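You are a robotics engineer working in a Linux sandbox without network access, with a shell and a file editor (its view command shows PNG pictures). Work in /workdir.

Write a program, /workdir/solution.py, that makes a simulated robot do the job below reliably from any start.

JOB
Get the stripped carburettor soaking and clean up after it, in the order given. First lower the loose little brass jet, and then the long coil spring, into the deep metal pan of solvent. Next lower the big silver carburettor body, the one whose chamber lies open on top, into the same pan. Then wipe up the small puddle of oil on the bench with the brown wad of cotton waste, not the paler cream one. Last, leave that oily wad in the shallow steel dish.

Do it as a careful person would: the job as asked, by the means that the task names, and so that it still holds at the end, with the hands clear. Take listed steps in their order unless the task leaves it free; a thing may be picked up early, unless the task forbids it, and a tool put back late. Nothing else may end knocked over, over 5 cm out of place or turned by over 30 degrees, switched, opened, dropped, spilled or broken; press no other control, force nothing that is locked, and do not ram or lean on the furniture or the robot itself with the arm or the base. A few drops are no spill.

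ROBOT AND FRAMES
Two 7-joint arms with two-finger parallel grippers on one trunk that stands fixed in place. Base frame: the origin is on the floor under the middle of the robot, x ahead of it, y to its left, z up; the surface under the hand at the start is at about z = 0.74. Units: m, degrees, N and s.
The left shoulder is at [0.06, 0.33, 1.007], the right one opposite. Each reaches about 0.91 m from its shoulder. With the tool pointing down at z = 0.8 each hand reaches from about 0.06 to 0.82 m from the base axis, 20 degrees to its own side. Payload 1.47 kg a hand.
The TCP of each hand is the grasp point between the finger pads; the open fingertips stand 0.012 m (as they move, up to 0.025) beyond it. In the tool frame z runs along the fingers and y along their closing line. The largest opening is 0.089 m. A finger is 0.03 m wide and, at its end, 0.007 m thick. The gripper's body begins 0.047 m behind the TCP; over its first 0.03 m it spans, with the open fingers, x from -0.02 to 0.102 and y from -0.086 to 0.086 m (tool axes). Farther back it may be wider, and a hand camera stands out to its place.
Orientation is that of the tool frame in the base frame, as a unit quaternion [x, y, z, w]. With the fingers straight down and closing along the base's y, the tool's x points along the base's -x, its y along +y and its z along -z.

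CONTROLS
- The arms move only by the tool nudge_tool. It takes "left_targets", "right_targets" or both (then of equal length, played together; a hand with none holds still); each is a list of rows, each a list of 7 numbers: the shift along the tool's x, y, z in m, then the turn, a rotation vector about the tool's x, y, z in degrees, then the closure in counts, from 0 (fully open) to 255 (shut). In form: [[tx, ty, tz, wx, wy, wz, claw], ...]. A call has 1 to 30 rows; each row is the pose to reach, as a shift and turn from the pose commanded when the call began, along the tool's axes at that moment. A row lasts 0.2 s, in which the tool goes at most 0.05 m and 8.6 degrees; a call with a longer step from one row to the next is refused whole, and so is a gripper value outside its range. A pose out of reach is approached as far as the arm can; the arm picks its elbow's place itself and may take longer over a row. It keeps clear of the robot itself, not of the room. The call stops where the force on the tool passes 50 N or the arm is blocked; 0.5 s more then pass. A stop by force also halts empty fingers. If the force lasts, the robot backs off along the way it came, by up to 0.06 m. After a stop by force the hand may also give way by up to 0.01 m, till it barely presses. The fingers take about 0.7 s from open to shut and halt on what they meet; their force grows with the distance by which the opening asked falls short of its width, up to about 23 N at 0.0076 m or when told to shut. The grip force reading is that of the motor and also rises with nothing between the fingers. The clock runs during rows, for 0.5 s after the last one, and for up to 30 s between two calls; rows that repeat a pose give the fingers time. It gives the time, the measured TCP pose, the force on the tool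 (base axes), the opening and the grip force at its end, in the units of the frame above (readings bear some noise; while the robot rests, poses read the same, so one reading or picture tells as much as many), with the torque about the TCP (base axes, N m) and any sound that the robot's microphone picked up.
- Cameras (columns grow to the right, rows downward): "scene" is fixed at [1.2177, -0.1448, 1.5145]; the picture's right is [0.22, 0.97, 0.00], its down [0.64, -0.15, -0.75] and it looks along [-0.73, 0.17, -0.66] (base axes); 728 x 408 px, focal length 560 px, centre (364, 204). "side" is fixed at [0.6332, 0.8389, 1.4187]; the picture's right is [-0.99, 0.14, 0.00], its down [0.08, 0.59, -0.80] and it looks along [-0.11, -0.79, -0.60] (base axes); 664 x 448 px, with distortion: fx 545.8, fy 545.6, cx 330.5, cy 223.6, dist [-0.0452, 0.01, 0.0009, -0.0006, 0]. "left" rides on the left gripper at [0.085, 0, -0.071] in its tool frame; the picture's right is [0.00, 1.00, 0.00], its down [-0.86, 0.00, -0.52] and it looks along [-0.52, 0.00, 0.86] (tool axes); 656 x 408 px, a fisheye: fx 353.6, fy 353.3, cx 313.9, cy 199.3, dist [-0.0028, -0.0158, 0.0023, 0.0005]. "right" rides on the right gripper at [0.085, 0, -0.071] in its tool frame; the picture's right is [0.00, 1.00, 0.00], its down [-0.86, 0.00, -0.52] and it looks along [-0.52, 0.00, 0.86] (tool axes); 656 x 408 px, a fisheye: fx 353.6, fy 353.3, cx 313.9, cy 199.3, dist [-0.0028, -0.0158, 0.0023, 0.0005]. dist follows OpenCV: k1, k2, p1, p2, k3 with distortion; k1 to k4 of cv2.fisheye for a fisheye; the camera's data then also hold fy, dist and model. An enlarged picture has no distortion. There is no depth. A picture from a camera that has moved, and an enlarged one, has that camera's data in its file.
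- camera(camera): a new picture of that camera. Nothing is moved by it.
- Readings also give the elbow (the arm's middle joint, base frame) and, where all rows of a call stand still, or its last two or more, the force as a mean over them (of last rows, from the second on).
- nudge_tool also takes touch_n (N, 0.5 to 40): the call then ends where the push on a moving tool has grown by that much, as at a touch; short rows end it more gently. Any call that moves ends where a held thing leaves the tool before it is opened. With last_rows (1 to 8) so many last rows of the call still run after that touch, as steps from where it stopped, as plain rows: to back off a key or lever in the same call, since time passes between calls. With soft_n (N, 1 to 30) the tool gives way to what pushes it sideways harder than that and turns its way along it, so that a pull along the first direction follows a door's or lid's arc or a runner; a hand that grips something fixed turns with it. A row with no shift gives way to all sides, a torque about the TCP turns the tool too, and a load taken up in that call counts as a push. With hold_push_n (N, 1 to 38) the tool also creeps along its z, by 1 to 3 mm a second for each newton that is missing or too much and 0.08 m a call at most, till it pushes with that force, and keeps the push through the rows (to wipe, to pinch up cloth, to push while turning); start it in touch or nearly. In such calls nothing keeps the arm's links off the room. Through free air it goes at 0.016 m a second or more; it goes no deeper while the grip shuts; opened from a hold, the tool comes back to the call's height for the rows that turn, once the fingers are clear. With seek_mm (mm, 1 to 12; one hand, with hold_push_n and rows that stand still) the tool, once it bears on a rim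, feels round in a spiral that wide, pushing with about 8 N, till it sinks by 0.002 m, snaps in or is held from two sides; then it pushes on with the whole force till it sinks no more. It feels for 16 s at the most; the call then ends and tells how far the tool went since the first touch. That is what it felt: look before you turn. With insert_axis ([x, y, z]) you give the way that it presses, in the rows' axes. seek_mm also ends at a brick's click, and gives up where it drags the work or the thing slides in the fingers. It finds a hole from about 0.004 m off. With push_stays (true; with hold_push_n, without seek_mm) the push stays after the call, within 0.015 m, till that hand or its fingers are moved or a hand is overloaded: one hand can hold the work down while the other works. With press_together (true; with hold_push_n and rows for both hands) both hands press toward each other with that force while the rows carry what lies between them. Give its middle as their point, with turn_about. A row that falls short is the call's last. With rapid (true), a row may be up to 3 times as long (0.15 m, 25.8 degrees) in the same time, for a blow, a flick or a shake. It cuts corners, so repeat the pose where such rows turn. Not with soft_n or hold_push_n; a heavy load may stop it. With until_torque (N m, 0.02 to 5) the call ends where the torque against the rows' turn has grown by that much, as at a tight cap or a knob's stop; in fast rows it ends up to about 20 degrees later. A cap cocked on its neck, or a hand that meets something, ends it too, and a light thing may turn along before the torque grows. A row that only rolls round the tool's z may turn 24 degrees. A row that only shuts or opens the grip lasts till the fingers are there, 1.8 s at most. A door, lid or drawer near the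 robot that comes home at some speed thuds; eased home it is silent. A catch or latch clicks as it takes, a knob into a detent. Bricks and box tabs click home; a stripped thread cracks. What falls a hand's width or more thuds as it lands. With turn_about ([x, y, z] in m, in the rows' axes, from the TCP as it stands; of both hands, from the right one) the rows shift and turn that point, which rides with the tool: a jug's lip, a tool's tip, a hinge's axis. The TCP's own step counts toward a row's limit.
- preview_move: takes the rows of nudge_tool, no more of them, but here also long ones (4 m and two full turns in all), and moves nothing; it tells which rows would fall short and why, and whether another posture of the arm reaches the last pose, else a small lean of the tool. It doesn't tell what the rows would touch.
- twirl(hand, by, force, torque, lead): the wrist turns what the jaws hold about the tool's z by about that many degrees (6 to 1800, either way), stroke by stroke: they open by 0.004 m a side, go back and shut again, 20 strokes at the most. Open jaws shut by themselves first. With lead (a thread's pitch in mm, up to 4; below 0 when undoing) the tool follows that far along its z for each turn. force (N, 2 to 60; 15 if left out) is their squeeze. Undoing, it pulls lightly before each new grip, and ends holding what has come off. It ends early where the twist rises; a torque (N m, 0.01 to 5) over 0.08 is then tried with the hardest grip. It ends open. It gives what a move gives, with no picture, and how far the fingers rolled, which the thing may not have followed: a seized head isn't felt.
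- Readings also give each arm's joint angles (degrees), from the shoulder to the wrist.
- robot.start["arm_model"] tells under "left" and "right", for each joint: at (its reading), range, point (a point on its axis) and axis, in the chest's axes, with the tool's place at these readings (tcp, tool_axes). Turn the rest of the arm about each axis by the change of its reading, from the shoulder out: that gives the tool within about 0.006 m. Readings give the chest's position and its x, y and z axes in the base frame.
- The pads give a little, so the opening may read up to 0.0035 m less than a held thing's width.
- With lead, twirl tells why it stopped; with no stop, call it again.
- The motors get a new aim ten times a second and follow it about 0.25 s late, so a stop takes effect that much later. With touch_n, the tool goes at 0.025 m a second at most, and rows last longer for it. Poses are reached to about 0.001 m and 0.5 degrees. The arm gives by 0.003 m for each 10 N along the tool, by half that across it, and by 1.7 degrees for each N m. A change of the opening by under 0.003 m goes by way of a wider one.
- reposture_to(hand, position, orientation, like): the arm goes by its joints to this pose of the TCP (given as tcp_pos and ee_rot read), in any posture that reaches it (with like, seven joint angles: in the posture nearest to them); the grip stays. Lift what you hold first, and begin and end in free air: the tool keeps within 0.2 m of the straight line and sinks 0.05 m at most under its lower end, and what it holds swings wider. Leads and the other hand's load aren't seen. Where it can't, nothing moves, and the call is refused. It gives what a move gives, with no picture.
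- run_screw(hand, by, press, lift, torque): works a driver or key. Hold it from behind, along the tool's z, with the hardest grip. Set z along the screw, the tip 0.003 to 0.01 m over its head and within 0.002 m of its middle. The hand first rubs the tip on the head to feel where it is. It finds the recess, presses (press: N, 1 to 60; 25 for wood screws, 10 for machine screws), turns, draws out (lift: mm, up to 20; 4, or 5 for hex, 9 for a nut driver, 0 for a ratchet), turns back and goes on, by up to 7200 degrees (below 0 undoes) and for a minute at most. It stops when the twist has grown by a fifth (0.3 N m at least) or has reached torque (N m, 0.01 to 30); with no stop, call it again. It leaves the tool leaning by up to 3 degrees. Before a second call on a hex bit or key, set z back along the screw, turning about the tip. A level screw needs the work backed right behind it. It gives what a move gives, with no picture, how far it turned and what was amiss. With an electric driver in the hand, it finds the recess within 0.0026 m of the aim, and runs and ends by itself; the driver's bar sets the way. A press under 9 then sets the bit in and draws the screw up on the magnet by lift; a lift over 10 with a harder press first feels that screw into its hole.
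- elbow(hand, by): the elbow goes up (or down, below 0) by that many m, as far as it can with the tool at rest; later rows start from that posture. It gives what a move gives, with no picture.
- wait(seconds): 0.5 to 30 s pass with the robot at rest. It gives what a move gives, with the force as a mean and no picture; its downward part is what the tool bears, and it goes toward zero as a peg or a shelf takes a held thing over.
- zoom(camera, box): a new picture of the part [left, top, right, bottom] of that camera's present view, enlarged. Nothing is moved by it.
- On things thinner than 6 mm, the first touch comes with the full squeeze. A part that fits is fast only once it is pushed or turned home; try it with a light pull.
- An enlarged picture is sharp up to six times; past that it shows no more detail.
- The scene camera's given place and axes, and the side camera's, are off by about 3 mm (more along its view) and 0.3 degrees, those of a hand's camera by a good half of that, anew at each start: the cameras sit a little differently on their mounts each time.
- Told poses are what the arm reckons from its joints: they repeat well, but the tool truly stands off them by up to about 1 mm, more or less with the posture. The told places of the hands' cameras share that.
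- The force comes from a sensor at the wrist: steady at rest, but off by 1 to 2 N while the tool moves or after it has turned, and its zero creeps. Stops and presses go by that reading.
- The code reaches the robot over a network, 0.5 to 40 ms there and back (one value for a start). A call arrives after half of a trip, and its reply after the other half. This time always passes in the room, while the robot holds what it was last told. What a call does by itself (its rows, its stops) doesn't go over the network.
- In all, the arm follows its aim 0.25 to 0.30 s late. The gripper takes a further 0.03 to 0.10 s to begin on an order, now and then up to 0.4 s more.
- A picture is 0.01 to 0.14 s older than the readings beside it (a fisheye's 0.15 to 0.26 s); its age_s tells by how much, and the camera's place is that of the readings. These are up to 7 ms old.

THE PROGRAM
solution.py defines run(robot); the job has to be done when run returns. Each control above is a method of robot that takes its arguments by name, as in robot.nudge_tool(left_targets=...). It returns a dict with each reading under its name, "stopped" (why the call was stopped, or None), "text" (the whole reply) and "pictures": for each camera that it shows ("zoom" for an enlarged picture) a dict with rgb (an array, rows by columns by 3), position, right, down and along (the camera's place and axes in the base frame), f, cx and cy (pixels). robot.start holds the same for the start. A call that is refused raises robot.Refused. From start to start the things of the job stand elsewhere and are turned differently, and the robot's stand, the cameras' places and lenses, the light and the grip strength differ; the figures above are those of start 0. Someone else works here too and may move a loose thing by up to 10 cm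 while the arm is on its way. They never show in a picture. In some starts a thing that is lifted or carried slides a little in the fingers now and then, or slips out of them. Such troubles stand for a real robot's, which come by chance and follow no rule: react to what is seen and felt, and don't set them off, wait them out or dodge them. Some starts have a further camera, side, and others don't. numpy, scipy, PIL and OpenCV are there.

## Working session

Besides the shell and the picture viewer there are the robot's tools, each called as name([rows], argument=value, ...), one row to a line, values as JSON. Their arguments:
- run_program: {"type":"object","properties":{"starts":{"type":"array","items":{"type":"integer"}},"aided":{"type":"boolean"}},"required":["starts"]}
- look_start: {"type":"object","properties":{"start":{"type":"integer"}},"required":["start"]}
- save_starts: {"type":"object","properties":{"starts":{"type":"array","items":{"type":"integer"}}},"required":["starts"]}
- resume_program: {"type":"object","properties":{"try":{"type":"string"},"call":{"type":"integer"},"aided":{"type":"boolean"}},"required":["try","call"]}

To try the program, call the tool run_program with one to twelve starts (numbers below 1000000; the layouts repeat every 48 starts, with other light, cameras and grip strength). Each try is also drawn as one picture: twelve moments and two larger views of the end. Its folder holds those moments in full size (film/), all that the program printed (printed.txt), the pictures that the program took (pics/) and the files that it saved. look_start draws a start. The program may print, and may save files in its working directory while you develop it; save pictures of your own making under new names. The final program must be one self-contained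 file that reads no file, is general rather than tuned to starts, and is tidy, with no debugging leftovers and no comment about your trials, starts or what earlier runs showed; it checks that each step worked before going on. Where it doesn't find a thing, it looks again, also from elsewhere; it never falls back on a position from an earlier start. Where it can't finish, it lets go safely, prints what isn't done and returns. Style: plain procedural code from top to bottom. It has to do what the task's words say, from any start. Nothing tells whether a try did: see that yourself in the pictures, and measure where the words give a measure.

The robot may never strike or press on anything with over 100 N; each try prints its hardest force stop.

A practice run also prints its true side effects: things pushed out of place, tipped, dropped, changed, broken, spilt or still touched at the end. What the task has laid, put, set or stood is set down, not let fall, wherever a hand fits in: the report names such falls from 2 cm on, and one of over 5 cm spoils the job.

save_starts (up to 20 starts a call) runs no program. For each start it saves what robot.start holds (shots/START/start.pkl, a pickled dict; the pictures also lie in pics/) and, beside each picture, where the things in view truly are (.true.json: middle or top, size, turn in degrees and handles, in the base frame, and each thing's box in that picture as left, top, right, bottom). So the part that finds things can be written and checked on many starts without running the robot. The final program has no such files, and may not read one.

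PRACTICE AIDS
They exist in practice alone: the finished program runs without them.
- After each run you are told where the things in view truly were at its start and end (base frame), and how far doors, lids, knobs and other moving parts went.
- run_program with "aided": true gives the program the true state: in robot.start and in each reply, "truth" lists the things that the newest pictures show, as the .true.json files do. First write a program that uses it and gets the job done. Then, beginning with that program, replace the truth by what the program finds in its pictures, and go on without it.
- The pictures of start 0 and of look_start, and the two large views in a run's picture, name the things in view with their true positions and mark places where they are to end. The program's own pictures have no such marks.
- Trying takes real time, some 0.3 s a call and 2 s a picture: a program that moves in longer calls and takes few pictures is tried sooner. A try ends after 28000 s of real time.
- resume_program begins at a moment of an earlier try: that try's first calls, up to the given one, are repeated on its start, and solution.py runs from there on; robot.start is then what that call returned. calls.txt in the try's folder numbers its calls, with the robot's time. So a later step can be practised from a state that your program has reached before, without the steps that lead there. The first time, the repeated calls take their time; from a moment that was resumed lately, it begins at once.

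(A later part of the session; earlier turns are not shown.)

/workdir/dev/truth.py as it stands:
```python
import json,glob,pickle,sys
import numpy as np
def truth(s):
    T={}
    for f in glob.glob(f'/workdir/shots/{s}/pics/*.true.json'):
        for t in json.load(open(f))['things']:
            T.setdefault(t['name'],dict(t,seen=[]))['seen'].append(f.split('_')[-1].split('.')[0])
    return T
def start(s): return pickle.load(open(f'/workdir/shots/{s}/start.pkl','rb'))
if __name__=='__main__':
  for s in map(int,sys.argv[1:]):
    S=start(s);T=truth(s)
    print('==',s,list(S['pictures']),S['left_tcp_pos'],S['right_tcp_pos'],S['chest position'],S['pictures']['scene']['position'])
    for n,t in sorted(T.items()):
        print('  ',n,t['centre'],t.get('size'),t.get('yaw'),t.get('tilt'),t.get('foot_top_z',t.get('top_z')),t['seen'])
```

View /workdir/dev/m_scene_0.png

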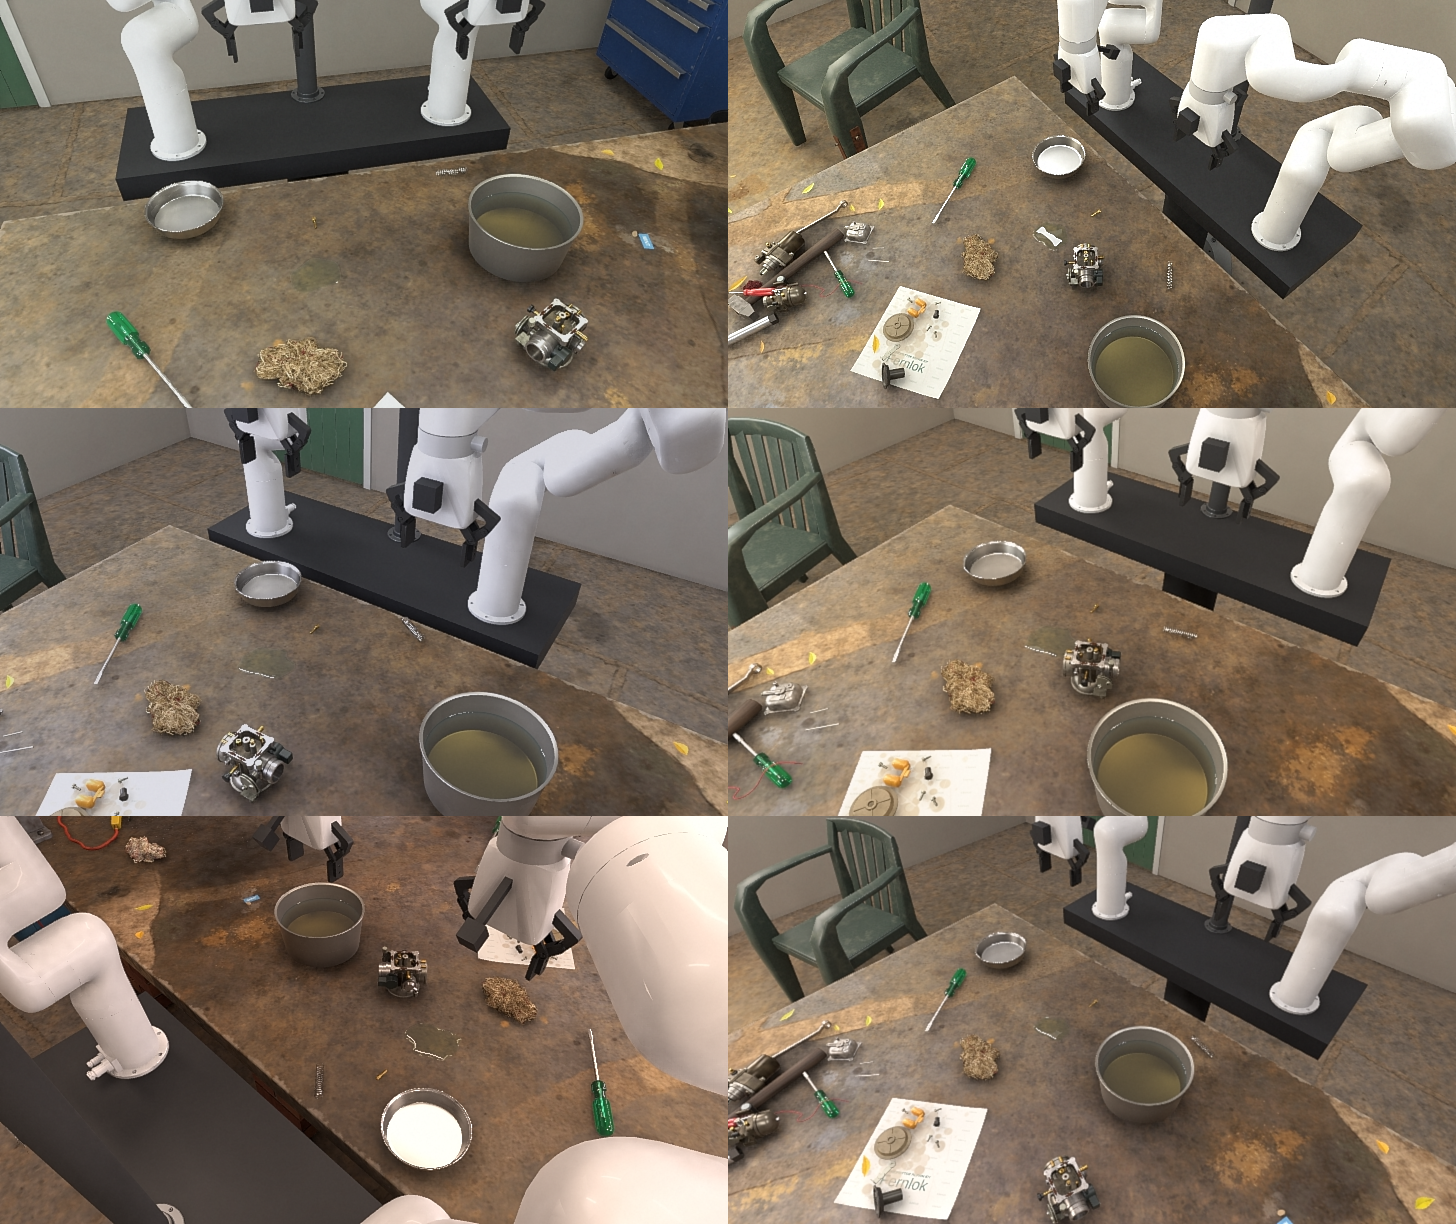

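View /workdir/dev/m_scene_6.png

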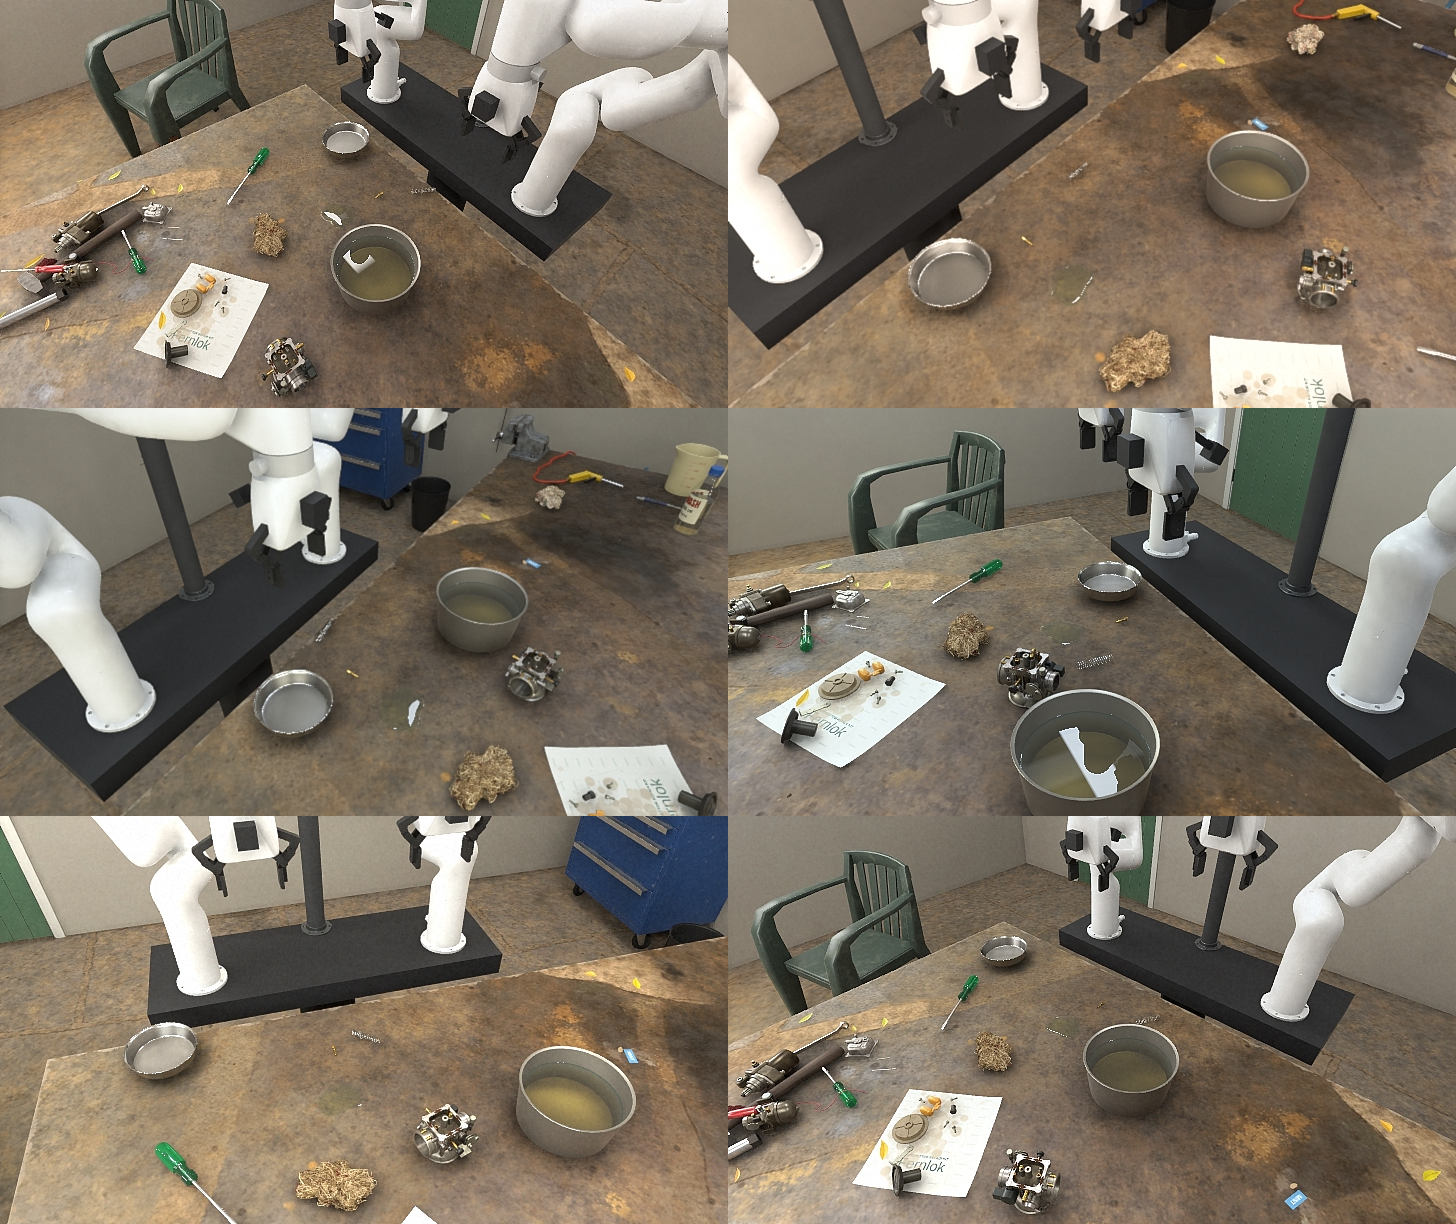

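```bash
cd /workdir; cat > dev/lib0.py <<'E'
import numpy as np, cv2, pickle
from scipy.spatial.transform import Rotation as Rot
S={}
def note(r):
    for k,v in r.items():
        if k not in('pictures',): S[k]=v
    return r
def pose(h): return np.array(S[h+'_tcp_pos']),Rot.from_quat(S[h+'_ee_rot'])
def down(yaw=0,tilt=0,tdir=None):
    R=Rot.from_euler('z',yaw,degrees=True)*Rot.from_quat([0,1,0,0])
    if tilt:
        a=np.radians(yaw if tdir is None else tdir)
        R=Rot.from_rotvec(np.radians(tilt)*np.array([np.sin(a),-np.cos(a),0]))*R
    return R
claw={'left':0,'right':0}
def rows_to(h,p,R=None,c=None,step=0.04,astep=8):
    p0,R0=pose(h)
    if R is None:R=R0
    if c is not None: claw[h]=c
    d=R0.inv().apply(np.array(p)-p0); w=(R0.inv()*R).as_rotvec(degrees=True)
    n=int(max(1,np.ceil(np.linalg.norm(d)/step),np.ceil(np.linalg.norm(w)/astep)))
    return [[*map(float,d*i/n),*map(float,w*i/n),claw[h]] for i in range(1,n+1)]
def go(robot,h,p,R=None,c=None,step=0.04,hold=0,**kw):
    while True:
        rows=rows_to(h,p,R,c,step)
        rows+= [rows[-1]]*hold
        r=note(robot.nudge_tool(**{h+'_targets':rows[:30]},**kw))
        if len(rows)<=30+hold or r['stopped']: return r
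def T(r,name):
    return [t for t in r['truth'] if t['name']==name][0]
E
cat dev/lib0.py > solution.py; cat >> solution.py <<'E'
def run(robot):
    note(robot.start)
    st=robot.start
    print(st['truth'])
    carb=np.array(T(st,'stripped carburettor')['centre'])
    r=go(robot,'left',[carb[0]+0.05,carb[1],0.92],down(0))
    print(r['text']); print(r.keys(), r['pictures'].keys())
    r=robot.camera(camera='left'); print(r['text']); print(r.keys())
    r=robot.zoom(camera='left',box=[200,0,430,160]); print(r['text'],{k:v for k,v in r['pictures']['zoom'].items() if k!='rgb'},r['pictures']['zoom']['rgb'].shape)
    for yaw in (-90,90,0):
        R=down(yaw)
        r=go(robot,'left',carb+[0,0,0.12],R); print(r['text'])
        robot.camera(camera='left')
        robot.zoom(camera='left',box=[200,60,430,290])
    robot.zoom(camera='side',box=[100,200,300,400])
    robot.camera(camera='side')
    robot.camera(camera='scene')
    print(robot.preview_move(left_targets=[[-0.4,0,0,0,0,0,0]]))
E
```

```text
(no output)
```

run_program(starts=[1], aided=true)

```text
start 1: the program ran to its end; ended at 15 s after 16 calls; force stops 0; side effects: none; picture: runs/002_start1/film.png
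truly, at the start (base frame, m): main jet middle [0.396, -0.01, 0.743], turned -90.0 degrees; wash pan middle [0.609, 0.39, 0.791], turned -37.0 degrees; slide spring middle [0.371, 0.254, 0.748], turned 46.0 degrees; stripped carburettor middle [0.532, 0.123, 0.785], turned 53.0 degrees; oily cotton waste middle [0.717, -0.084, 0.756]; steel parts dish middle [0.366, -0.214, 0.761], turned 142.0 degrees; choke knob middle [0.565, 0.091, 0.793], slid to 0.0 (shut 0.0, open 0.013); idle screw middle [0.574, 0.139, 0.819], turned to 180.0 degrees (shut 0.0, open 540.0); throttle lever middle [0.574, 0.123, 0.787], turned to -0.0 degrees (shut 0.0, open 75.0)
truly, at the end (base frame, m): main jet middle [0.396, -0.01, 0.743], turned -90.0 degrees; wash pan middle [0.609, 0.39, 0.791], turned -37.0 degrees; slide spring middle [0.371, 0.254, 0.748], turned 46.0 degrees; stripped carburettor middle [0.532, 0.123, 0.785], turned 53.0 degrees; oily cotton waste middle [0.717, -0.084, 0.756]; steel parts dish middle [0.366, -0.214, 0.761], turned 142.0 degrees; pilot jet middle [0.537, 0.129, 0.823], turned 53.0 degrees; idle screw middle [0.574, 0.139, 0.819], turned to 180.0 degrees (shut 0.0, open 540.0); choke knob middle [0.565, 0.091, 0.793], slid to 0.0 (shut 0.0, open 0.013); throttle lever middle [0.574, 0.123, 0.787], turned to -0.0 degrees (shut 0.0, open 75.0); plunger nut middle [0.878, -0.014, 0.746], turned -125.0 degrees; twin float middle [0.904, -0.051, 0.749], turned -67.0 degrees
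truly, parts that move: choke knob slides from 0 (shut) to 13 (open) mm: 0 at the start, 0 to 0 on the way, 0 at the end; idle screw turns from 0 (shut) to 540 (open) degrees: 180 at the start, 180 to 180 on the way, 180 at the end; throttle lever turns from 0 (shut) to 75 (open) degrees: -0 at the start, -0 to -0 on the way, -0 at the end
7]
right_elbow: [0.0499, -0.3559, 1.3031]
left joints allow a turn about the tool's z of: [60.0, -280.0]
chest position: [0.0001, -0.0, 1.007]
chest axes: [[1.0, 0.0, 0.0], [0.0, 1.0, 0.0], [0.0, 0.0, 1.0]]
{'stopped': None, 'text': 'left hand would fall short: row 1 (row 1: the arm is stretched; short by 0.195 m and 0.0 degrees; no clear posture reaches the last pose from here)', 'left hand would fall short': 'row 1 (row 1: the arm is stretched; short by 0.195 m and 0.0 degrees; no clear posture reaches the last pose from here)', 'truth': [{'name': 'main jet', 'centre': [0.396, -0.01, 0.743], 'size': [0.007, 0.008, 0.028], 'yaw': -90.0, 'tilt': 85, 'foot_top_z': [0.738, 0.749]}, {'name': 'wash pan', 'centre': [0.609, 0.39, 0.791], 'size': [0.202, 0.197, 0.102], 'yaw': -37.0, 'tilt': 0, 'foot_top_z': [0.74, 0.842]}, {'name': 'slide spring', 'centre': [0.371, 0.254, 0.748], 'size': [0.072, 0.015, 0.015], 'yaw': 46.0, 'tilt': 0, 'foot_top_z': [0.74, 0.755]}, {'name': 'stripped carburettor', 'centre': [0.532, 0.123, 0.785], 'size': [0.102, 0.088, 0.091], 'yaw': 53.0, 'tilt': 0, 'foot_top_z': [0.74, 0.831]}, {'name': 'oily cotton waste', 'centre': [0.717, -0.084, 0.756], 'corners': [[0.762, -0.07, 0.748], [0.718, -0.022, 0.76], [0.685, -0.134, 0.75], [0.712, -0.146, 0.754]], 'top_z': 0.779}, {'name': 'steel parts dish', 'centre': [0.366, -0.214, 0.761], 'size': [0.15, 0.146, 0.042], 'yaw': 142.0, 'tilt': 0, 'foot_top_z': [0.74, 0.782]}, {'name':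 'pilot jet', 'centre': [0.537, 0.129, 0.823], 'size': [0.006, 0.007, 0.02], 'yaw': 53.0, 'tilt': 0, 'foot_top_z': [0.813, 0.833]}, {'name': 'idle screw', 'centre': [0.574, 0.139, 0.819], 'handles': [[0.574, 0.139, 0.824]], 'moves': 'turns', 'axis': [0.0, 0.0, -1.0], 'pivot': [0.574, 0.139, 0.81], 'now': 180.0, 'shut_open': [0.0, 540.0]}, {'name': 'choke knob', 'centre': [0.565, 0.091, 0.793], 'handles': [[0.57, 0.088, 0.793]], 'moves': 'slides', 'axis': [0.8, -0.6, 0.0], 'now': 0.0, 'shut_open': [0.0, 0.013]}, {'name': 'throttle lever', 'centre': [0.574, 0.123, 0.787], 'handles': [[0.584, 0.125, 0.798]], 'moves': 'turns', 'axis': [0.8, -0.6, 0.0], 'pivot': [0.546, 0.141, 0.784], 'now': -0.0, 'shut_open': [0.0, 75.0]}, {'name': 'plunger nut', 'centre': [0.878, -0.014, 0.746], 'size': [0.019, 0.014, 0.012], 'yaw': -125.0, 'tilt': 6, 'foot_top_z': [0.739, 0.753]}, {'name': 'twin float', 'centre': [0.904, -0.051, 0.749], 'size': [0.035, 0.041, 0.018], 'yaw': -67.0, 'tilt': 0, 'foot_top_z': [0.74, 0.758]}], 'pictures': {}}
```

```bash
cd /workdir; ls runs/002_start1 runs/002_start1/pics; cat runs/002_start1/calls.txt | cut -c1-200; sed -n 2,45p runs/002_start1/printed.txt | cut -c1-700
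```

```text
runs/002_start1:
calls.txt
film
film.png
pics
printed.txt
solution.py

runs/002_start1/pics:
000_left.json
000_left.png
000_right.json
000_right.png
000_scene.json
000_scene.png
000_side.json
000_side.png
002_left.json
002_left.png
003_zoom.json
003_zoom.png
006_left.json
006_left.png
007_zoom.json
007_zoom.png
010_left.json
010_left.png
011_zoom.json
011_zoom.png
013_left.json
013_left.png
014_zoom.json
014_zoom.png
015_zoom.json
015_zoom.png
016_side.json
016_side.png
017_scene.json
017_scene.png
1 2.7 s nudge_tool
2 2.7 s camera
3 2.8 s zoom
4 6.1 s nudge_tool
5 6.1 s camera
6 6.2 s zoom
7 11.6 s nudge_tool
8 11.6 s camera
9 11.6 s zoom
10 14.7 s nudge_tool
11 14.7 s camera
12 14.8 s zoom
13 14.8 s zoom
14 14.9 s camera
15 14.9 s camera
16 14.9 s preview_move
clock: 2.7
left_tcp_pos: [0.5811, 0.1231, 0.9193]
left_ee_rot: [0.001, 1.0, 0.0, 0.0]
left_wrist_force: [-0.1, 0.4, 0.0]
left_torque: [-0.07, -0.02, -0.01]
left_grip_width: 0.0888
left_grasp_force: 0.0
left_joint angles: [61.4, 27.1, -47.5, 98.7, 21.9, 64.0, -172.9]
left_elbow: [0.1729, 0.204, 1.252]
right_tcp_pos: [0.3809, -0.0899, 1.0934]
right_ee_rot: [0.0, 1.0, 0.0, 0.0]
right_wrist_force: [0.3, 0.0, 0.0]
right_torque: [0.0, 0.04, 0.01]
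right_grip_width: 0.0888
right_grasp_force: 0.0
right_joint angles: [49.1, -15.2, -10.5, 111.6, -2.8, 83.3, -140.7]
right_elbow: [0.0499, -0.3571, 1.3029]
left joints allow a turn about the tool's z of: [10.0, -360.0]
chest position: [0.0001, -0.0, 1.007]
chest axes: [[1.0, -0.0001, 0.0], [0.0001, 1.0, 0.0], [0.0, 0.0, 1.0]]
dict_keys(['stopped', 'text', 'clock', 'left_tcp_pos', 'left_ee_rot', 'left_wrist_force', 'left_torque', 'left_grip_width', 'left_grasp_force', 'left_joint angles', 'left_elbow', 'right_tcp_pos', 'right_ee_rot', 'right_wrist_force', 'right_torque', 'right_grip_width', 'right_grasp_force', 'right_joint angles', 'right_elbow', "left joints allow a turn about the tool's z of", 'chest position', 'chest axes', 'truth', 'pictures']) dict_keys([])
taken
dict_keys(['stopped', 'text', 'taken', 'truth', 'pictures'])
2.43 times; it has an f, cx and cy of its own {'position': array([0.4957, 0.1226, 0.9895]), 'right': array([ 0.0025,  1.    , -0.0019]), 'down': array([ 0.8558, -0.0012,  0.5174]), 'along': array([ 0.5174, -0.0029, -0.8558]), 'f': 857.7, 'cx': 324.4, 'cy': 660.6, 'age_s': 0.224} (656, 656, 3)
clock: 6.1
left_tcp_pos: [0.5462, 0.1222, 0.9093]
left_ee_rot: [0.526, 0.851, 0.001, 0.0]
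left_wrist_force: [0.6, 0.0, -0.3]
left_torque: [-0.01, 0.1, -0.01]
left_grip_width: 0.0888
left_grasp_force: 0.1
left_joint angles: [-32.9, 94.4, 115.3, 102.1, -89.2, 115.8, -175.1]
left_elbow: [0.3321, 0.4501, 1.0068]
left hand out of reach, approached as far as the arm can: row 9 (row 9: joint 7 at its end (1 is at the shoulder); short by 0.002 m and 4.0 degrees)
right_tcp_pos: [0.3808, -0.0898, 1.0934]
right_ee_rot: [-0.001, 1.0, 0.0, 0.0]
right_wrist_force: [0.0, -0.1, 0.0]
right_torque: [0.01, 0.0, 0.01]
right_grip_width: 0.0888
right_grasp_force: 0.0
right_joint angles: [49.1, -15.2, -10.5, 111.6, -2.7, 83.3, -140.7]
right_elbow: [0.0499, -0.3559, 1.3031]
left joints allow a turn about the tool's z of: [0.0, -350.0]
chest position: [0.0001, -0.0, 1.007]
```

```bash
cd /workdir; cat > dev/mont.py <<'E'
import sys
from PIL import Image, ImageDraw
def mont(files,out,cols=2,w=None):
    ims=[Image.open(f).convert('RGB') for f in files]
    if w: ims=[i.resize((w,int(i.height*w/i.width))) for i in ims]
    W=max(i.width for i in ims);H=max(i.height for i in ims)
    rows=(len(ims)+cols-1)//cols
    M=Image.new('RGB',(W*cols,H*rows))
    for k,i in enumerate(ims):
        ImageDraw.Draw(i).text((3,3),'/'.join(files[k].split('/')[-3:]),fill=(255,255,0))
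        M.paste(i,(W*(k%cols),H*(k//cols)))
    M.save(out)
if __name__=='__main__':
    mont(sys.argv[3:],'/workdir/dev/m.png',int(sys.argv[1]),int(sys.argv[2]) or None)
E
P=runs/002_start1/pics; python3 dev/mont.py 2 0 $P/003_zoom.png $P/007_zoom.png $P/011_zoom.png $P/014_zoom.png; cp dev/m.png dev/m1.png;  python3 dev/mont.py 2 0 $P/002_left.png $P/013_left.png $P/016_side.png $P/017_scene.png
```

```text
(no output)
```

View /workdir/dev/m1.png

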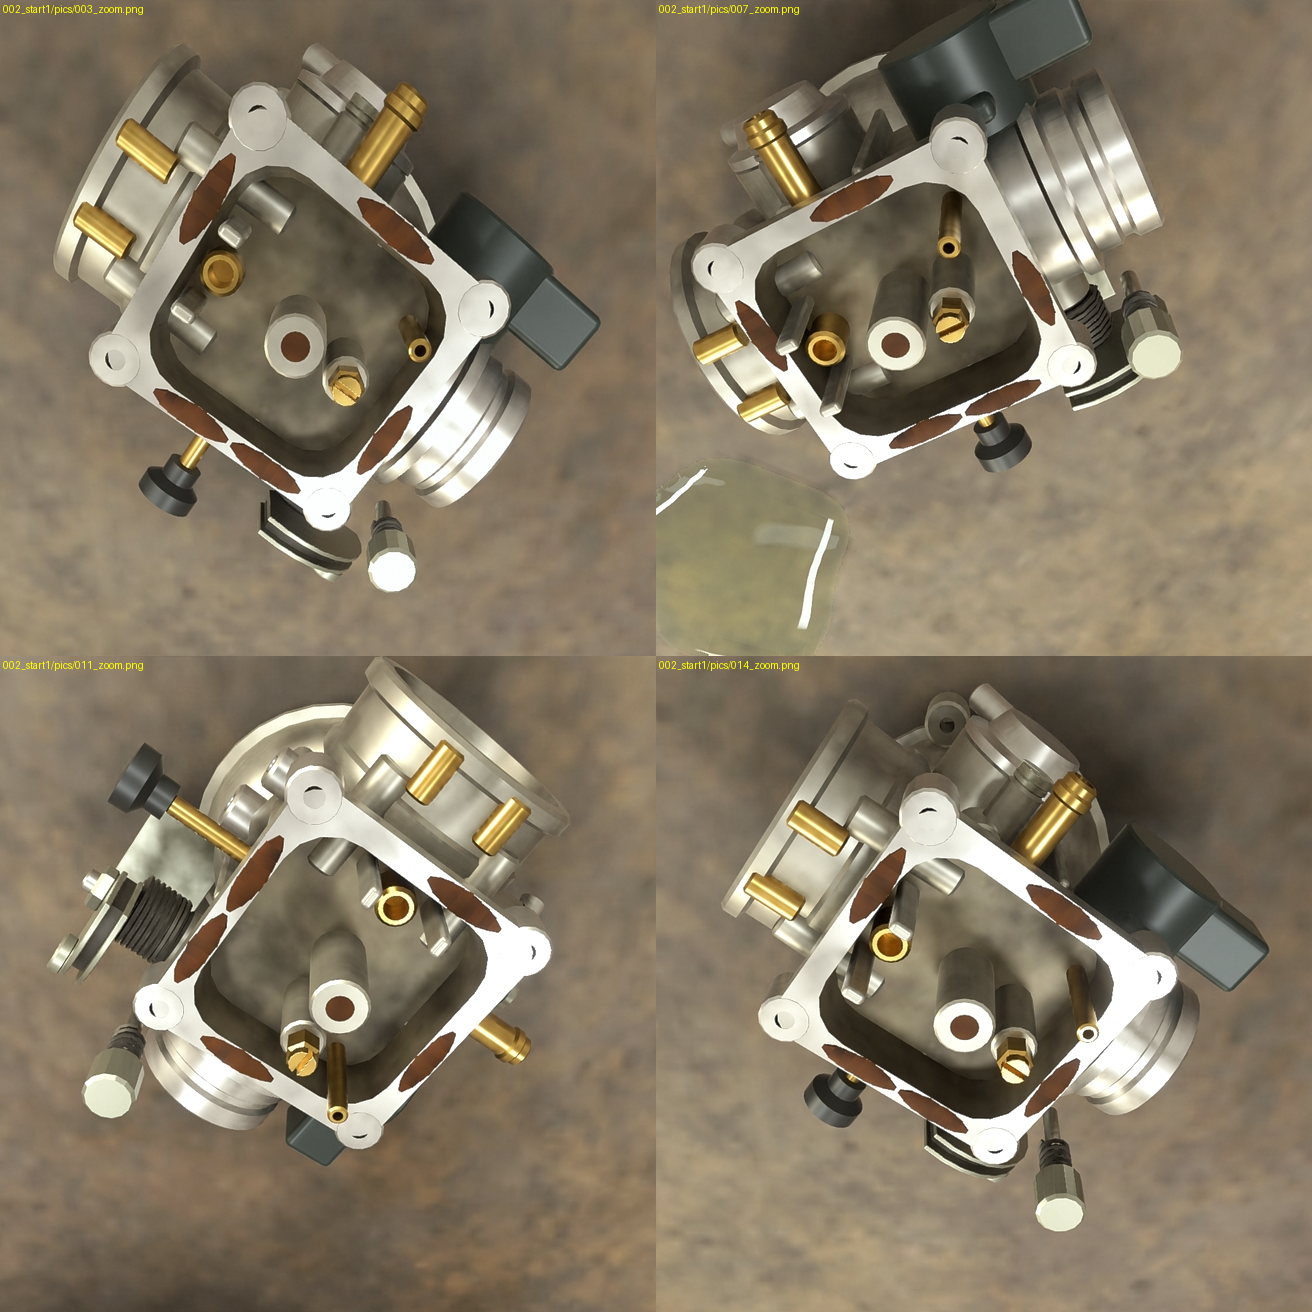

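View /workdir/dev/m.png

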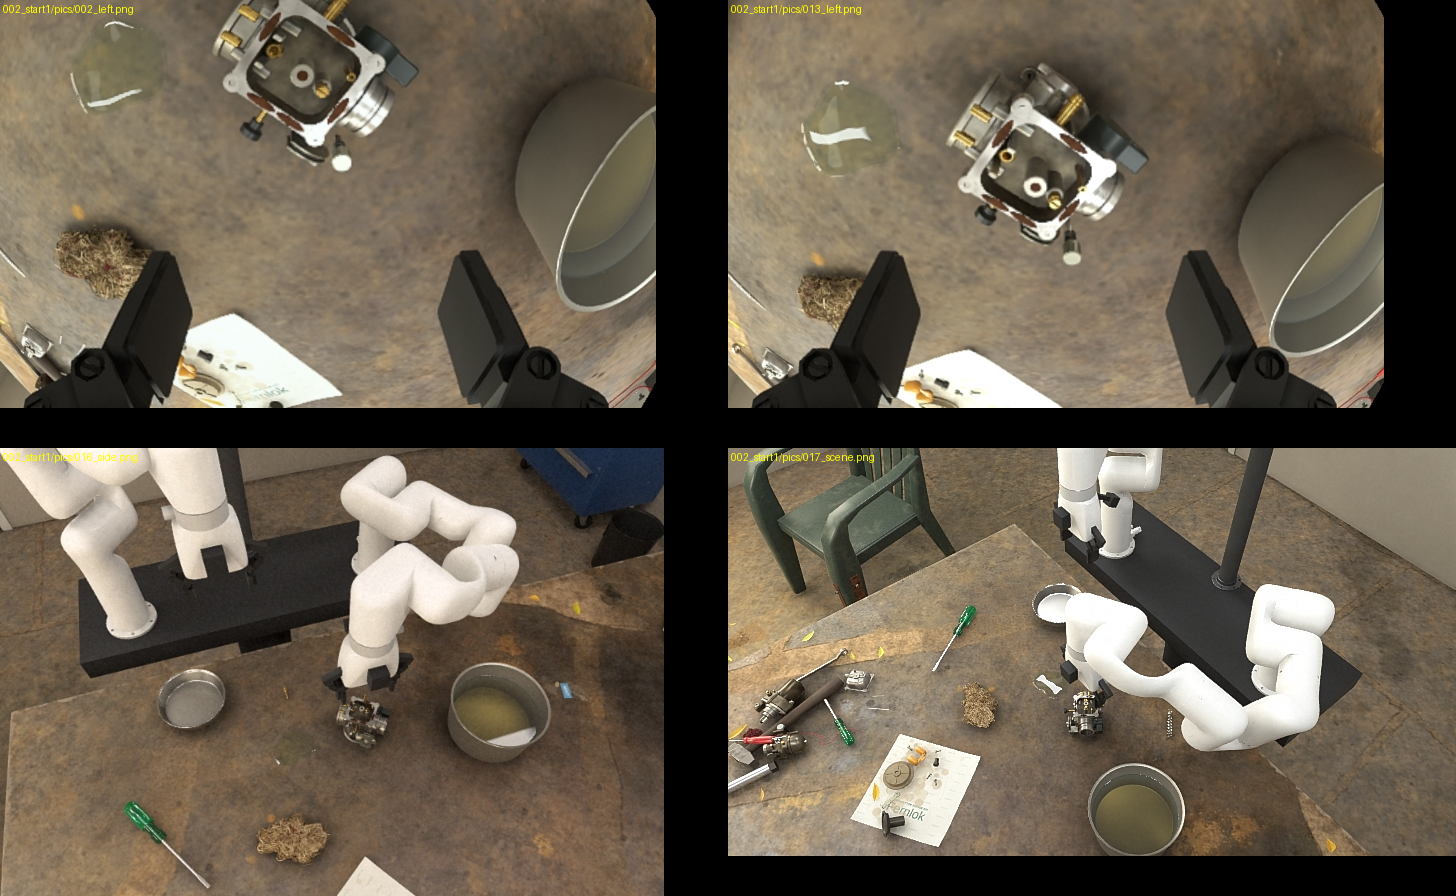

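```bash
cd /workdir; cat > dev/kin.py <<'E'
import numpy as np
from scipy.spatial.transform import Rotation as Rot
from scipy.optimize import least_squares
from truth import start
from lib0 import down
ST=start(0); M=ST['arm_model']; CH=np.array(ST['chest position'])
def rod(a,t):
    K=np.array([[0,-a[2],a[1]],[a[2],0,-a[0]],[-a[1],a[0],0]])
    return np.eye(3)+np.sin(t)*K+(1-np.cos(t))*K@K
def fk(h,q):
    m=M[h];R=np.eye(3);t=CH.copy();pts=[];axs=[]
    for a,p,d in zip(np.array(m['axis']),np.array(m['point']),np.radians(np.array(q)-m['at'])):
        a=a/np.linalg.norm(a)
        pts.append(R@p+t);axs.append(R@a)
        r=rod(a,d); t=t+R@(p-r@p); R=R@r
    return R@m['tcp']+t,R@np.array(m['tool_axes']).T,np.array(pts),np.array(axs)
def ik(h,p,R,q0):
    rg=np.array(M[h]['range'])
    def f(q):
        P,Q,pts,_=fk(h,q)
        return np.r_[(P-p)*100,Rot.from_matrix(Q@R.T).as_rotvec()*20,(q[2])*0.0005,q[4]*0.0002]
    s=least_squares(f,np.clip(q0,rg[:,0]+4,rg[:,1]-4),bounds=(rg[:,0]+3,rg[:,1]-3),max_nfev=100)
    return s.x,np.linalg.norm(s.fun[:3])/100,np.degrees(np.linalg.norm(s.fun[3:6])/20)
if __name__=='__main__':
    np.set_printoptions(precision=3,suppress=True,linewidth=160)
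    for h in M:
        print(h,fk(h,np.zeros(7)))
    print(fk('left',[61.4, 27.1, -47.5, 98.7, 21.9, 64.0, -172.9])[:2])
    for h,p in(('left',[.6,.3,.8]),('right',[.6,-.1,.8]),('right',[.4,-.35,.8]),('left',[.25,.0,.8])):
      for yaw in (0,90,180,270):
        best=min((ik(h,np.array(p),down(yaw).as_matrix(),[0,0,0,90,0,90,s]) for s in(-120,0,120)),key=lambda r:r[1]+r[2]+abs(r[0][2])*1e-3)
        print(h,p,yaw,best)
    for r in (0.7,0.72,0.75,0.78,0.8,0.83,0.86,0.88,0.9):
      out=[]
      for off in (0,20,45):
        for tilt in range(0,90,5):
            q,e,a=ik('left',np.array([0.06+r,0.33,0.825]),down(180+off,tilt,off).as_matrix(),[0,50,0,130,0,60,0])
            if e<0.001 and a<0.5: out.append((off,tilt));break
      print(r,out)
E
cd dev; python3 kin.py
```

```text
left (array([-0.041,  0.33 ,  1.889]), array([[-1., -0.,  0.],
       [ 0., -1., -0.],
       [ 0., -0.,  1.]]), array([[ 0.06 ,  0.33 ,  1.007],
       [ 0.06 ,  0.33 ,  1.007],
       [ 0.06 ,  0.33 ,  1.3  ],
       [ 0.113,  0.33 ,  1.3  ],
       [ 0.035,  0.33 ,  1.643],
       [ 0.035,  0.33 ,  1.643],
       [-0.041,  0.33 ,  1.74 ]]), array([[ 0.,  0., -1.],
       [ 0.,  1.,  0.],
       [-0.,  0., -1.],
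       [ 0.,  1.,  0.],
       [-0.,  0., -1.],
       [ 0.,  1.,  0.],
       [-0.,  0., -1.]]))
right (array([-0.041, -0.33 ,  1.889]), array([[-1.,  0.,  0.],
       [-0., -1.,  0.],
       [ 0.,  0.,  1.]]), array([[ 0.06 , -0.33 ,  1.007],
       [ 0.06 , -0.33 ,  1.007],
       [ 0.06 , -0.33 ,  1.3  ],
       [ 0.113, -0.33 ,  1.3  ],
       [ 0.035, -0.33 ,  1.643],
       [ 0.035, -0.33 ,  1.643],
       [-0.041, -0.33 ,  1.74 ]]), array([[ 0.,  0.,  1.],
       [-0.,  1.,  0.],
       [-0.,  0.,  1.],
       [-0.,  1., -0.],
       [-0.,  0.,  1.],
       [-0.,  1., -0.],
       [ 0.,  0.,  1.]]))
(array([0.581, 0.123, 0.919]), array([[-1.   ,  0.002, -0.   ],
       [ 0.002,  1.   ,  0.001],
       [ 0.   ,  0.001, -1.   ]]))
left [0.6, 0.3, 0.8] 0 (array([  -6.88 ,   26.604,   10.784,  111.246,   -7.088,   42.767, -172.   ]), np.float64(7.006980305462951e-08), np.float64(8.625147069264871e-05))
left [0.6, 0.3, 0.8] 90 (array([  3.166,  26.148,   0.   , 111.355,   0.001,  42.49 , -86.835]), np.float64(7.412168951055857e-14), np.float64(4.318659969101146e-10))
left [0.6, 0.3, 0.8] 180 (array([  3.178,  26.153,   0.   , 111.348,   0.001,  42.493,   3.178]), np.float64(4.576556929745338e-15), np.float64(4.125031862086627e-10))
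left [0.6, 0.3, 0.8] 270 (array([  3.175,  26.171,   0.   , 111.318,   0.001,  42.504,  93.175]), np.float64(3.093799361576728e-14), np.float64(5.707984666902215e-10))
right [0.6, -0.1, 0.8] 0 (array([  23.074,   33.75 ,   -0.   ,   98.843,   -0.002,   47.403, -156.924]), np.float64(4.231835901577535e-13), np.float64(9.540351838091822e-10))
right [0.6, -0.1, 0.8] 90 (array([ 23.086,  33.759,  -0.   ,  98.828,  -0.002,  47.409, 113.088]), np.float64(8.848458352456838e-15), np.float64(8.943216324002378e-10))
right [0.6, -0.1, 0.8] 180 (array([23.091, 33.738, -0.   , 98.863, -0.002, 47.395, 23.093]), np.float64(1.0446720818355841e-14), np.float64(8.872975805413905e-10))
right [0.6, -0.1, 0.8] 270 (array([ 23.079,  33.73 ,  -0.   ,  98.878,  -0.002,  47.389, -66.919]), np.float64(2.886100773707806e-14), np.float64(8.97703957952188e-10))
right [0.4, -0.35, 0.8] 0 (array([-33.895,  -6.157,  31.54 , 155.001,   6.367,  30.402, 172.   ]), np.float64(1.1813149938572834e-06), np.float64(0.0008560003582234255))
right [0.4, -0.35, 0.8] 90 (array([ -3.328,  -5.298,  -0.   , 155.068,   0.001,  30.227,  86.67 ]), np.float64(2.6155414806228964e-14), np.float64(8.962701293819995e-10))
right [0.4, -0.35, 0.8] 180 (array([ -3.329,  -5.321,  -0.   , 155.093,   0.001,  30.225,  -3.331]), np.float64(1.8941777886665895e-13), np.float64(8.858114029319527e-10))
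right [0.4, -0.35, 0.8] 270 (array([ -3.351,  -5.32 ,  -0.   , 155.092,   0.001,  30.225, -93.353]), np.float64(1.2462222543165673e-15), np.float64(8.714751120212984e-10))
left [0.25, 0.0, 0.8] 0 (array([  60.054,    1.467,    0.   ,  147.113,    0.   ,   31.413, -119.948]), np.float64(2.814695920157471e-14), np.float64(2.8347149320142407e-10))
left [0.25, 0.0, 0.8] 90 (array([ 60.072,   1.46 ,   0.   , 147.122,   0.   ,  31.411, -29.93 ]), np.float64(3.6830676233569443e-14), np.float64(7.936035171652384e-11))
left [0.25, 0.0, 0.8] 180 (array([ 60.078,   1.479,   0.   , 147.099,   0.   ,  31.416,  60.076]), np.float64(3.4941568993637877e-14), np.float64(2.9048365011010197e-10))
left [0.25, 0.0, 0.8] 270 (array([ 60.061,   1.485,   0.   , 147.09 ,   0.001,  31.418, 150.058]), np.float64(7.406111315403549e-16), np.float64(4.937837266117561e-10))
0.7 [(0, 0), (20, 0), (45, 0)]
0.72 [(0, 0), (20, 0), (45, 0)]
0.75 [(0, 10), (20, 10), (45, 10)]
0.78 [(0, 15), (20, 15), (45, 20)]
0.8 [(0, 20), (20, 20), (45, 30)]
0.83 [(0, 30), (20, 30), (45, 45)]
0.86 [(0, 40), (20, 45)]
0.88 [(0, 50), (20, 55)]
0.9 []
```

```bash
cd /workdir; cat > dev/cam.py <<'E'
import json,numpy as np,cv2
from PIL import Image
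def load(f):
    f=f.replace('.png','')
    p=json.load(open(f+'.json'));p={k:(np.array(v) if isinstance(v,list) else v) for k,v in p.items()}
    p['rgb']=np.array(Image.open(f+'.png').convert('RGB'));return p
def project(pic,P):
    d=np.asarray(P,float)-pic['position']
    x,y,z=d@pic['right'],d@pic['down'],d@pic['along']
    k=pic.get('dist');m=pic.get('model')
    if m=='fisheye':
        r=np.hypot(x,y);t=np.arctan2(r,z);t2=t*t
        s=t*(1+t2*(k[0]+t2*(k[1]+t2*(k[2]+t2*k[3]))))/np.maximum(r,1e-9)
        a,b=x*s,y*s;ok=t<1.2
    else:
        ok=z>1e-3;zz=np.where(ok,z,1);a,b=x/zz,y/zz
        if k is not None:
            r2=a*a+b*b;g=1+r2*(k[0]+r2*(k[1]+r2*k[4]));ok=ok&(r2<1.5)
            a,b=a*g+2*k[2]*a*b+k[3]*(r2+2*a*a),b*g+k[2]*(r2+2*b*b)+2*k[3]*a*b
    u=pic['cx']+pic['f']*a;v=pic['cy']+pic.get('fy',pic['f'])*b
    return np.where(ok,u,-1e4),np.where(ok,v,-1e4)
def ray(pic,u,v):
    a,b=(u-pic['cx'])/pic['f'],(v-pic['cy'])/pic.get('fy',pic['f'])
    if pic.get('model')=='fisheye':
        k=pic['dist'];r=np.hypot(a,b);t=r
        for _ in range(8):
            t2=t*t;t=r/(1+t2*(k[0]+t2*(k[1]+t2*(k[2]+t2*k[3]))))
        d=np.array([a/r*np.sin(t),b/r*np.sin(t),np.cos(t)])
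    else: d=np.array([a,b,1])
    d=d[0]*pic['right']+d[1]*pic['down']+d[2]*pic['along'];return d/np.linalg.norm(d)
def tri(obs):
    A=np.zeros((3,3));b=np.zeros(3)
    for pic,u,v in obs:
        d=ray(pic,u,v);Q=np.eye(3)-np.outer(d,d);A+=Q;b+=Q@pic['position']
    P=np.linalg.solve(A,b)
    return P,[round(float(np.linalg.norm(np.cross(P-p['position'],ray(p,u,v))))*1000,2) for p,u,v in obs]
def ortho(pic,c,half,res,yaw=0):
    n=int(round(half/res));g=np.arange(-n,n+1)*res
    U,V=np.meshgrid(g,-g);a=np.radians(yaw)
    P=np.stack([c[0]+U*np.cos(a)-V*np.sin(a),c[1]+U*np.sin(a)+V*np.cos(a),np.full_like(U,c[2])],-1)
    u,v=project(pic,P)
    return cv2.remap(pic['rgb'],(u-.5).astype('f4'),(v-.5).astype('f4'),cv2.INTER_LINEAR)
E
cd dev; python3 -c "
from cam import *
from scipy.spatial.transform import Rotation as Rot
P='../runs/002_start1/pics/'
a,b,c,d=[load(P+n+'_zoom') for n in('003','007','011','014')]
c0=np.array([.532,.123,0]);R=Rot.from_euler('z',-53,degrees=True)
pts={'boss1':[(257,114),(717-656,268),(525,950-656),(929-656,815-656)],
'boss2':[(484,307),(958-656,144),(358,1126-656),(1152-656,976-656)],
'boss3':[(326,508),(1071-656,364),(158,1007-656),(995-656,1145-656)],
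'boss4':[(114,359),(852-656,460),(314,793-656),(784-656,1018-656)],
'post':[(295,347),(896-656,344),(340,1008-656),(964-656,1027-656)],
'pilot':[(346,388),(951-656,328),(301,1064-656),(1014-656,1068-656)],
'tube':[(419,350),(949-656,247),(337,1114-656),(1087-656,1033-656)],
'idle':[(391,570),(1154-656,355),(107,1095-656),(1059-656,1212-656)],
'seat':[(221,273),(826-656,350),(396,907-656),(890-656,945-656)],
'patch':[(396,230),(852-656,198),(426,1062-656),(1062-656,914-656)],
'inlet':[(410,95),(762-656,120),(522,1050-656),(1076-656,783-656)],
'vent1':[(147,150),(720-656,345),(503,825-656),(818-656,828-656)],
'vent2':[(104,231),(764-656,406),(436,772-656),(772-656,896-656)],
}
for k,v in pts.items():
    p,e=tri([(q,*uv) for q,uv in zip((a,b,c,d),v)]);print(k,np.round(R.apply(p-c0),4),e)
o=[ortho(q,[.532,.123,.8205],.065,.0002,53) for q in(a,b,c,d)]
Image.fromarray(np.vstack([np.hstack(o[:2]),np.hstack(o[2:])])).save('m.png')
"
```

```text
boss1 [-0.0323  0.0249  0.8135] [1.94, 0.53, 0.51, 1.04]
boss2 [0.0205 0.0251 0.8127] [1.98, 0.52, 0.35, 1.27]
boss3 [ 0.0207 -0.0255  0.8136] [2.17, 0.67, 0.6, 1.01]
boss4 [-0.0319 -0.0259  0.8136] [1.78, 0.58, 0.35, 0.96]
post [-5.600e-03 -3.000e-04  8.254e-01] [1.85, 0.71, 0.39, 0.84]
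pilot [ 6.100e-03 -1.000e-04  8.292e-01] [2.2, 0.85, 0.9, 0.59]
tube [0.0127 0.0131 0.827 ] [1.97, 0.7, 0.48, 0.88]
idle [ 0.0374 -0.0249  0.8246] [2.04, 0.6, 0.74, 0.84]
seat [-2.350e-02 -4.000e-04  8.121e-01] [1.84, 0.77, 0.23, 0.92]
patch [-0.0017  0.0253  0.8144] [1.94, 0.83, 0.42, 0.8]
inlet [-0.0125  0.0438  0.8047] [1.99, 1.43, 0.73, 0.46]
vent1 [-0.0464  0.0078  0.8042] [1.65, 0.65, 0.15, 1.0]
vent2 [-0.0463 -0.009   0.8046] [1.46, 0.82, 0.12, 0.76]
```

```bash
cd /workdir; cat >> dev/lib0.py <<'E'
from scipy.optimize import least_squares
def rod(a,t):
    K=np.array([[0,-a[2],a[1]],[a[2],0,-a[0]],[-a[1],a[0],0]])
    return np.eye(3)+np.sin(t)*K+(1-np.cos(t))*K@K
def fk(h,q):
    m=S['arm_model'][h];R=np.eye(3);t=np.array(S['chest position']);pts=[];axs=[]
    for a,p,d in zip(np.array(m['axis']),np.array(m['point']),np.radians(np.array(q)-m['at'])):
        a=a/np.linalg.norm(a)
        pts.append(R@p+t);axs.append(R@a)
        r=rod(a,d); t=t+R@(p-r@p); R=R@r
    return R@m['tcp']+t,R@np.array(m['tool_axes']).T,np.array(pts),np.array(axs)
def ik(h,p,R,q0=(0,20,0,110,0,60,0)):
    rg=np.array(S['arm_model'][h]['range']);R=R.as_matrix()
    def f(q):
        P,Q,pts,_=fk(h,q)
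        return np.r_[(P-p)*100,Rot.from_matrix(Q@R.T).as_rotvec()*20,(q[2])*0.0005,q[4]*0.0002]
    s=least_squares(f,np.clip(q0,rg[:,0]+4,rg[:,1]-4),bounds=(rg[:,0]+3,rg[:,1]-3),max_nfev=100)
    return s.x,np.linalg.norm(s.fun[:3])/100,np.degrees(np.linalg.norm(s.fun[3:6])/20)
def repost(robot,h,p,R):
    q,e,a=min((ik(h,np.array(p),R,[0,20,0,110,0,60,s]) for s in(-100,100)),key=lambda r:r[1]+r[2]+abs(r[0][2])*1e-3)
    r=note(robot.reposture_to(hand=h,position=list(map(float,p)),orientation=list(map(float,R.as_quat())),like=list(map(float,q))))
    print('repost',np.round(q),r[h+'_joint angles'],r['clock'],r['stopped'])
    return r
def project(pic,P):
    d=np.asarray(P,float)-pic['position']
    x,y,z=d@pic['right'],d@pic['down'],d@pic['along']
    k=pic.get('dist');m=pic.get('model')
    if m=='fisheye':
        r=np.hypot(x,y);t=np.arctan2(r,z);t2=t*t
        s=t*(1+t2*(k[0]+t2*(k[1]+t2*(k[2]+t2*k[3]))))/np.maximum(r,1e-9)
        a,b=x*s,y*s
    else: a,b=x/z,y/z
    return pic['cx']+pic['f']*a,pic['cy']+pic.get('fy',pic['f'])*b
def zoom_at(robot,cam,P,half):
    pic=robot.camera(camera=cam)['pictures'][cam]
    u,v=project(pic,P);w=half/np.linalg.norm(P-pic['position'])*pic['f']
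    H,W=pic['rgb'].shape[:2]
    box=[int(max(0,u-w)),int(max(0,v-w)),int(min(W,u+w)),int(min(H,v+w))]
    try: return robot.zoom(camera=cam,box=box)
    except robot.Refused as e: print(e)
def brief(r,h): print(r['clock'],r['stopped'],r[h+'_tcp_pos'],'F',r[h+'_wrist_force'],'T',r[h+'_torque'],'w',r[h+'_grip_width'],r[h+'_grasp_force'],r[h+'_joint angles'])
E
cat dev/lib0.py > solution.py; cat >> solution.py <<'E'
def run(robot):
    note(robot.start)
    st=robot.start
    c=T(st,'stripped carburettor');carb=np.array(c['centre'])
    repost(robot,'right',[0.35,-0.35,1.05],down(180))
    repost(robot,'left',[0.45,0.2,1.0],down(180))
    for yaw in (53,143,233,323):
        a=np.radians(yaw);u=np.array([np.cos(a),np.sin(a),0])
        p=carb-u*0.115+[0,0,0.13]
        p[2]=0.88
        repost(robot,'left',[*p[:2],0.98],down(yaw,10))
        r=go(robot,'left',p,down(yaw,10));brief(r,'left')
        zoom_at(robot,'left',carb,0.07)
        go(robot,'left',[*p[:2],0.98])
    repost(robot,'left',[0.40,0.1,0.95],down(180))
    go(robot,'left',[0.40,0.1,0.80])
    for c in (0,50,100,150,180,210,235,255):
        go(robot,'left',[0.40,0.1,0.775],c=c,hold=5)
        r=go(robot,'left',[0.40,0.1,0.74],step=0.002,touch_n=3);print(c,end=' ');brief(r,'left')
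        r=note(robot.wait(seconds=0.5));brief(r,'left')
    print(r['text'])
    go(robot,'left',[0.40,0.1,0.9],c=0)
    repost(robot,'right',[0.40,-0.25,0.93],down(90,35))
    P=np.array([0.4,0.1,0.97])
    for yaw,c in((180,0),(90,0),(90,100),(90,255),(270,255)):
        go(robot,'left',[0.40,0.1,0.9],down(yaw),c=c,hold=4)
        zoom_at(robot,'right',P,0.15)
E
```

```text
(no output)
```

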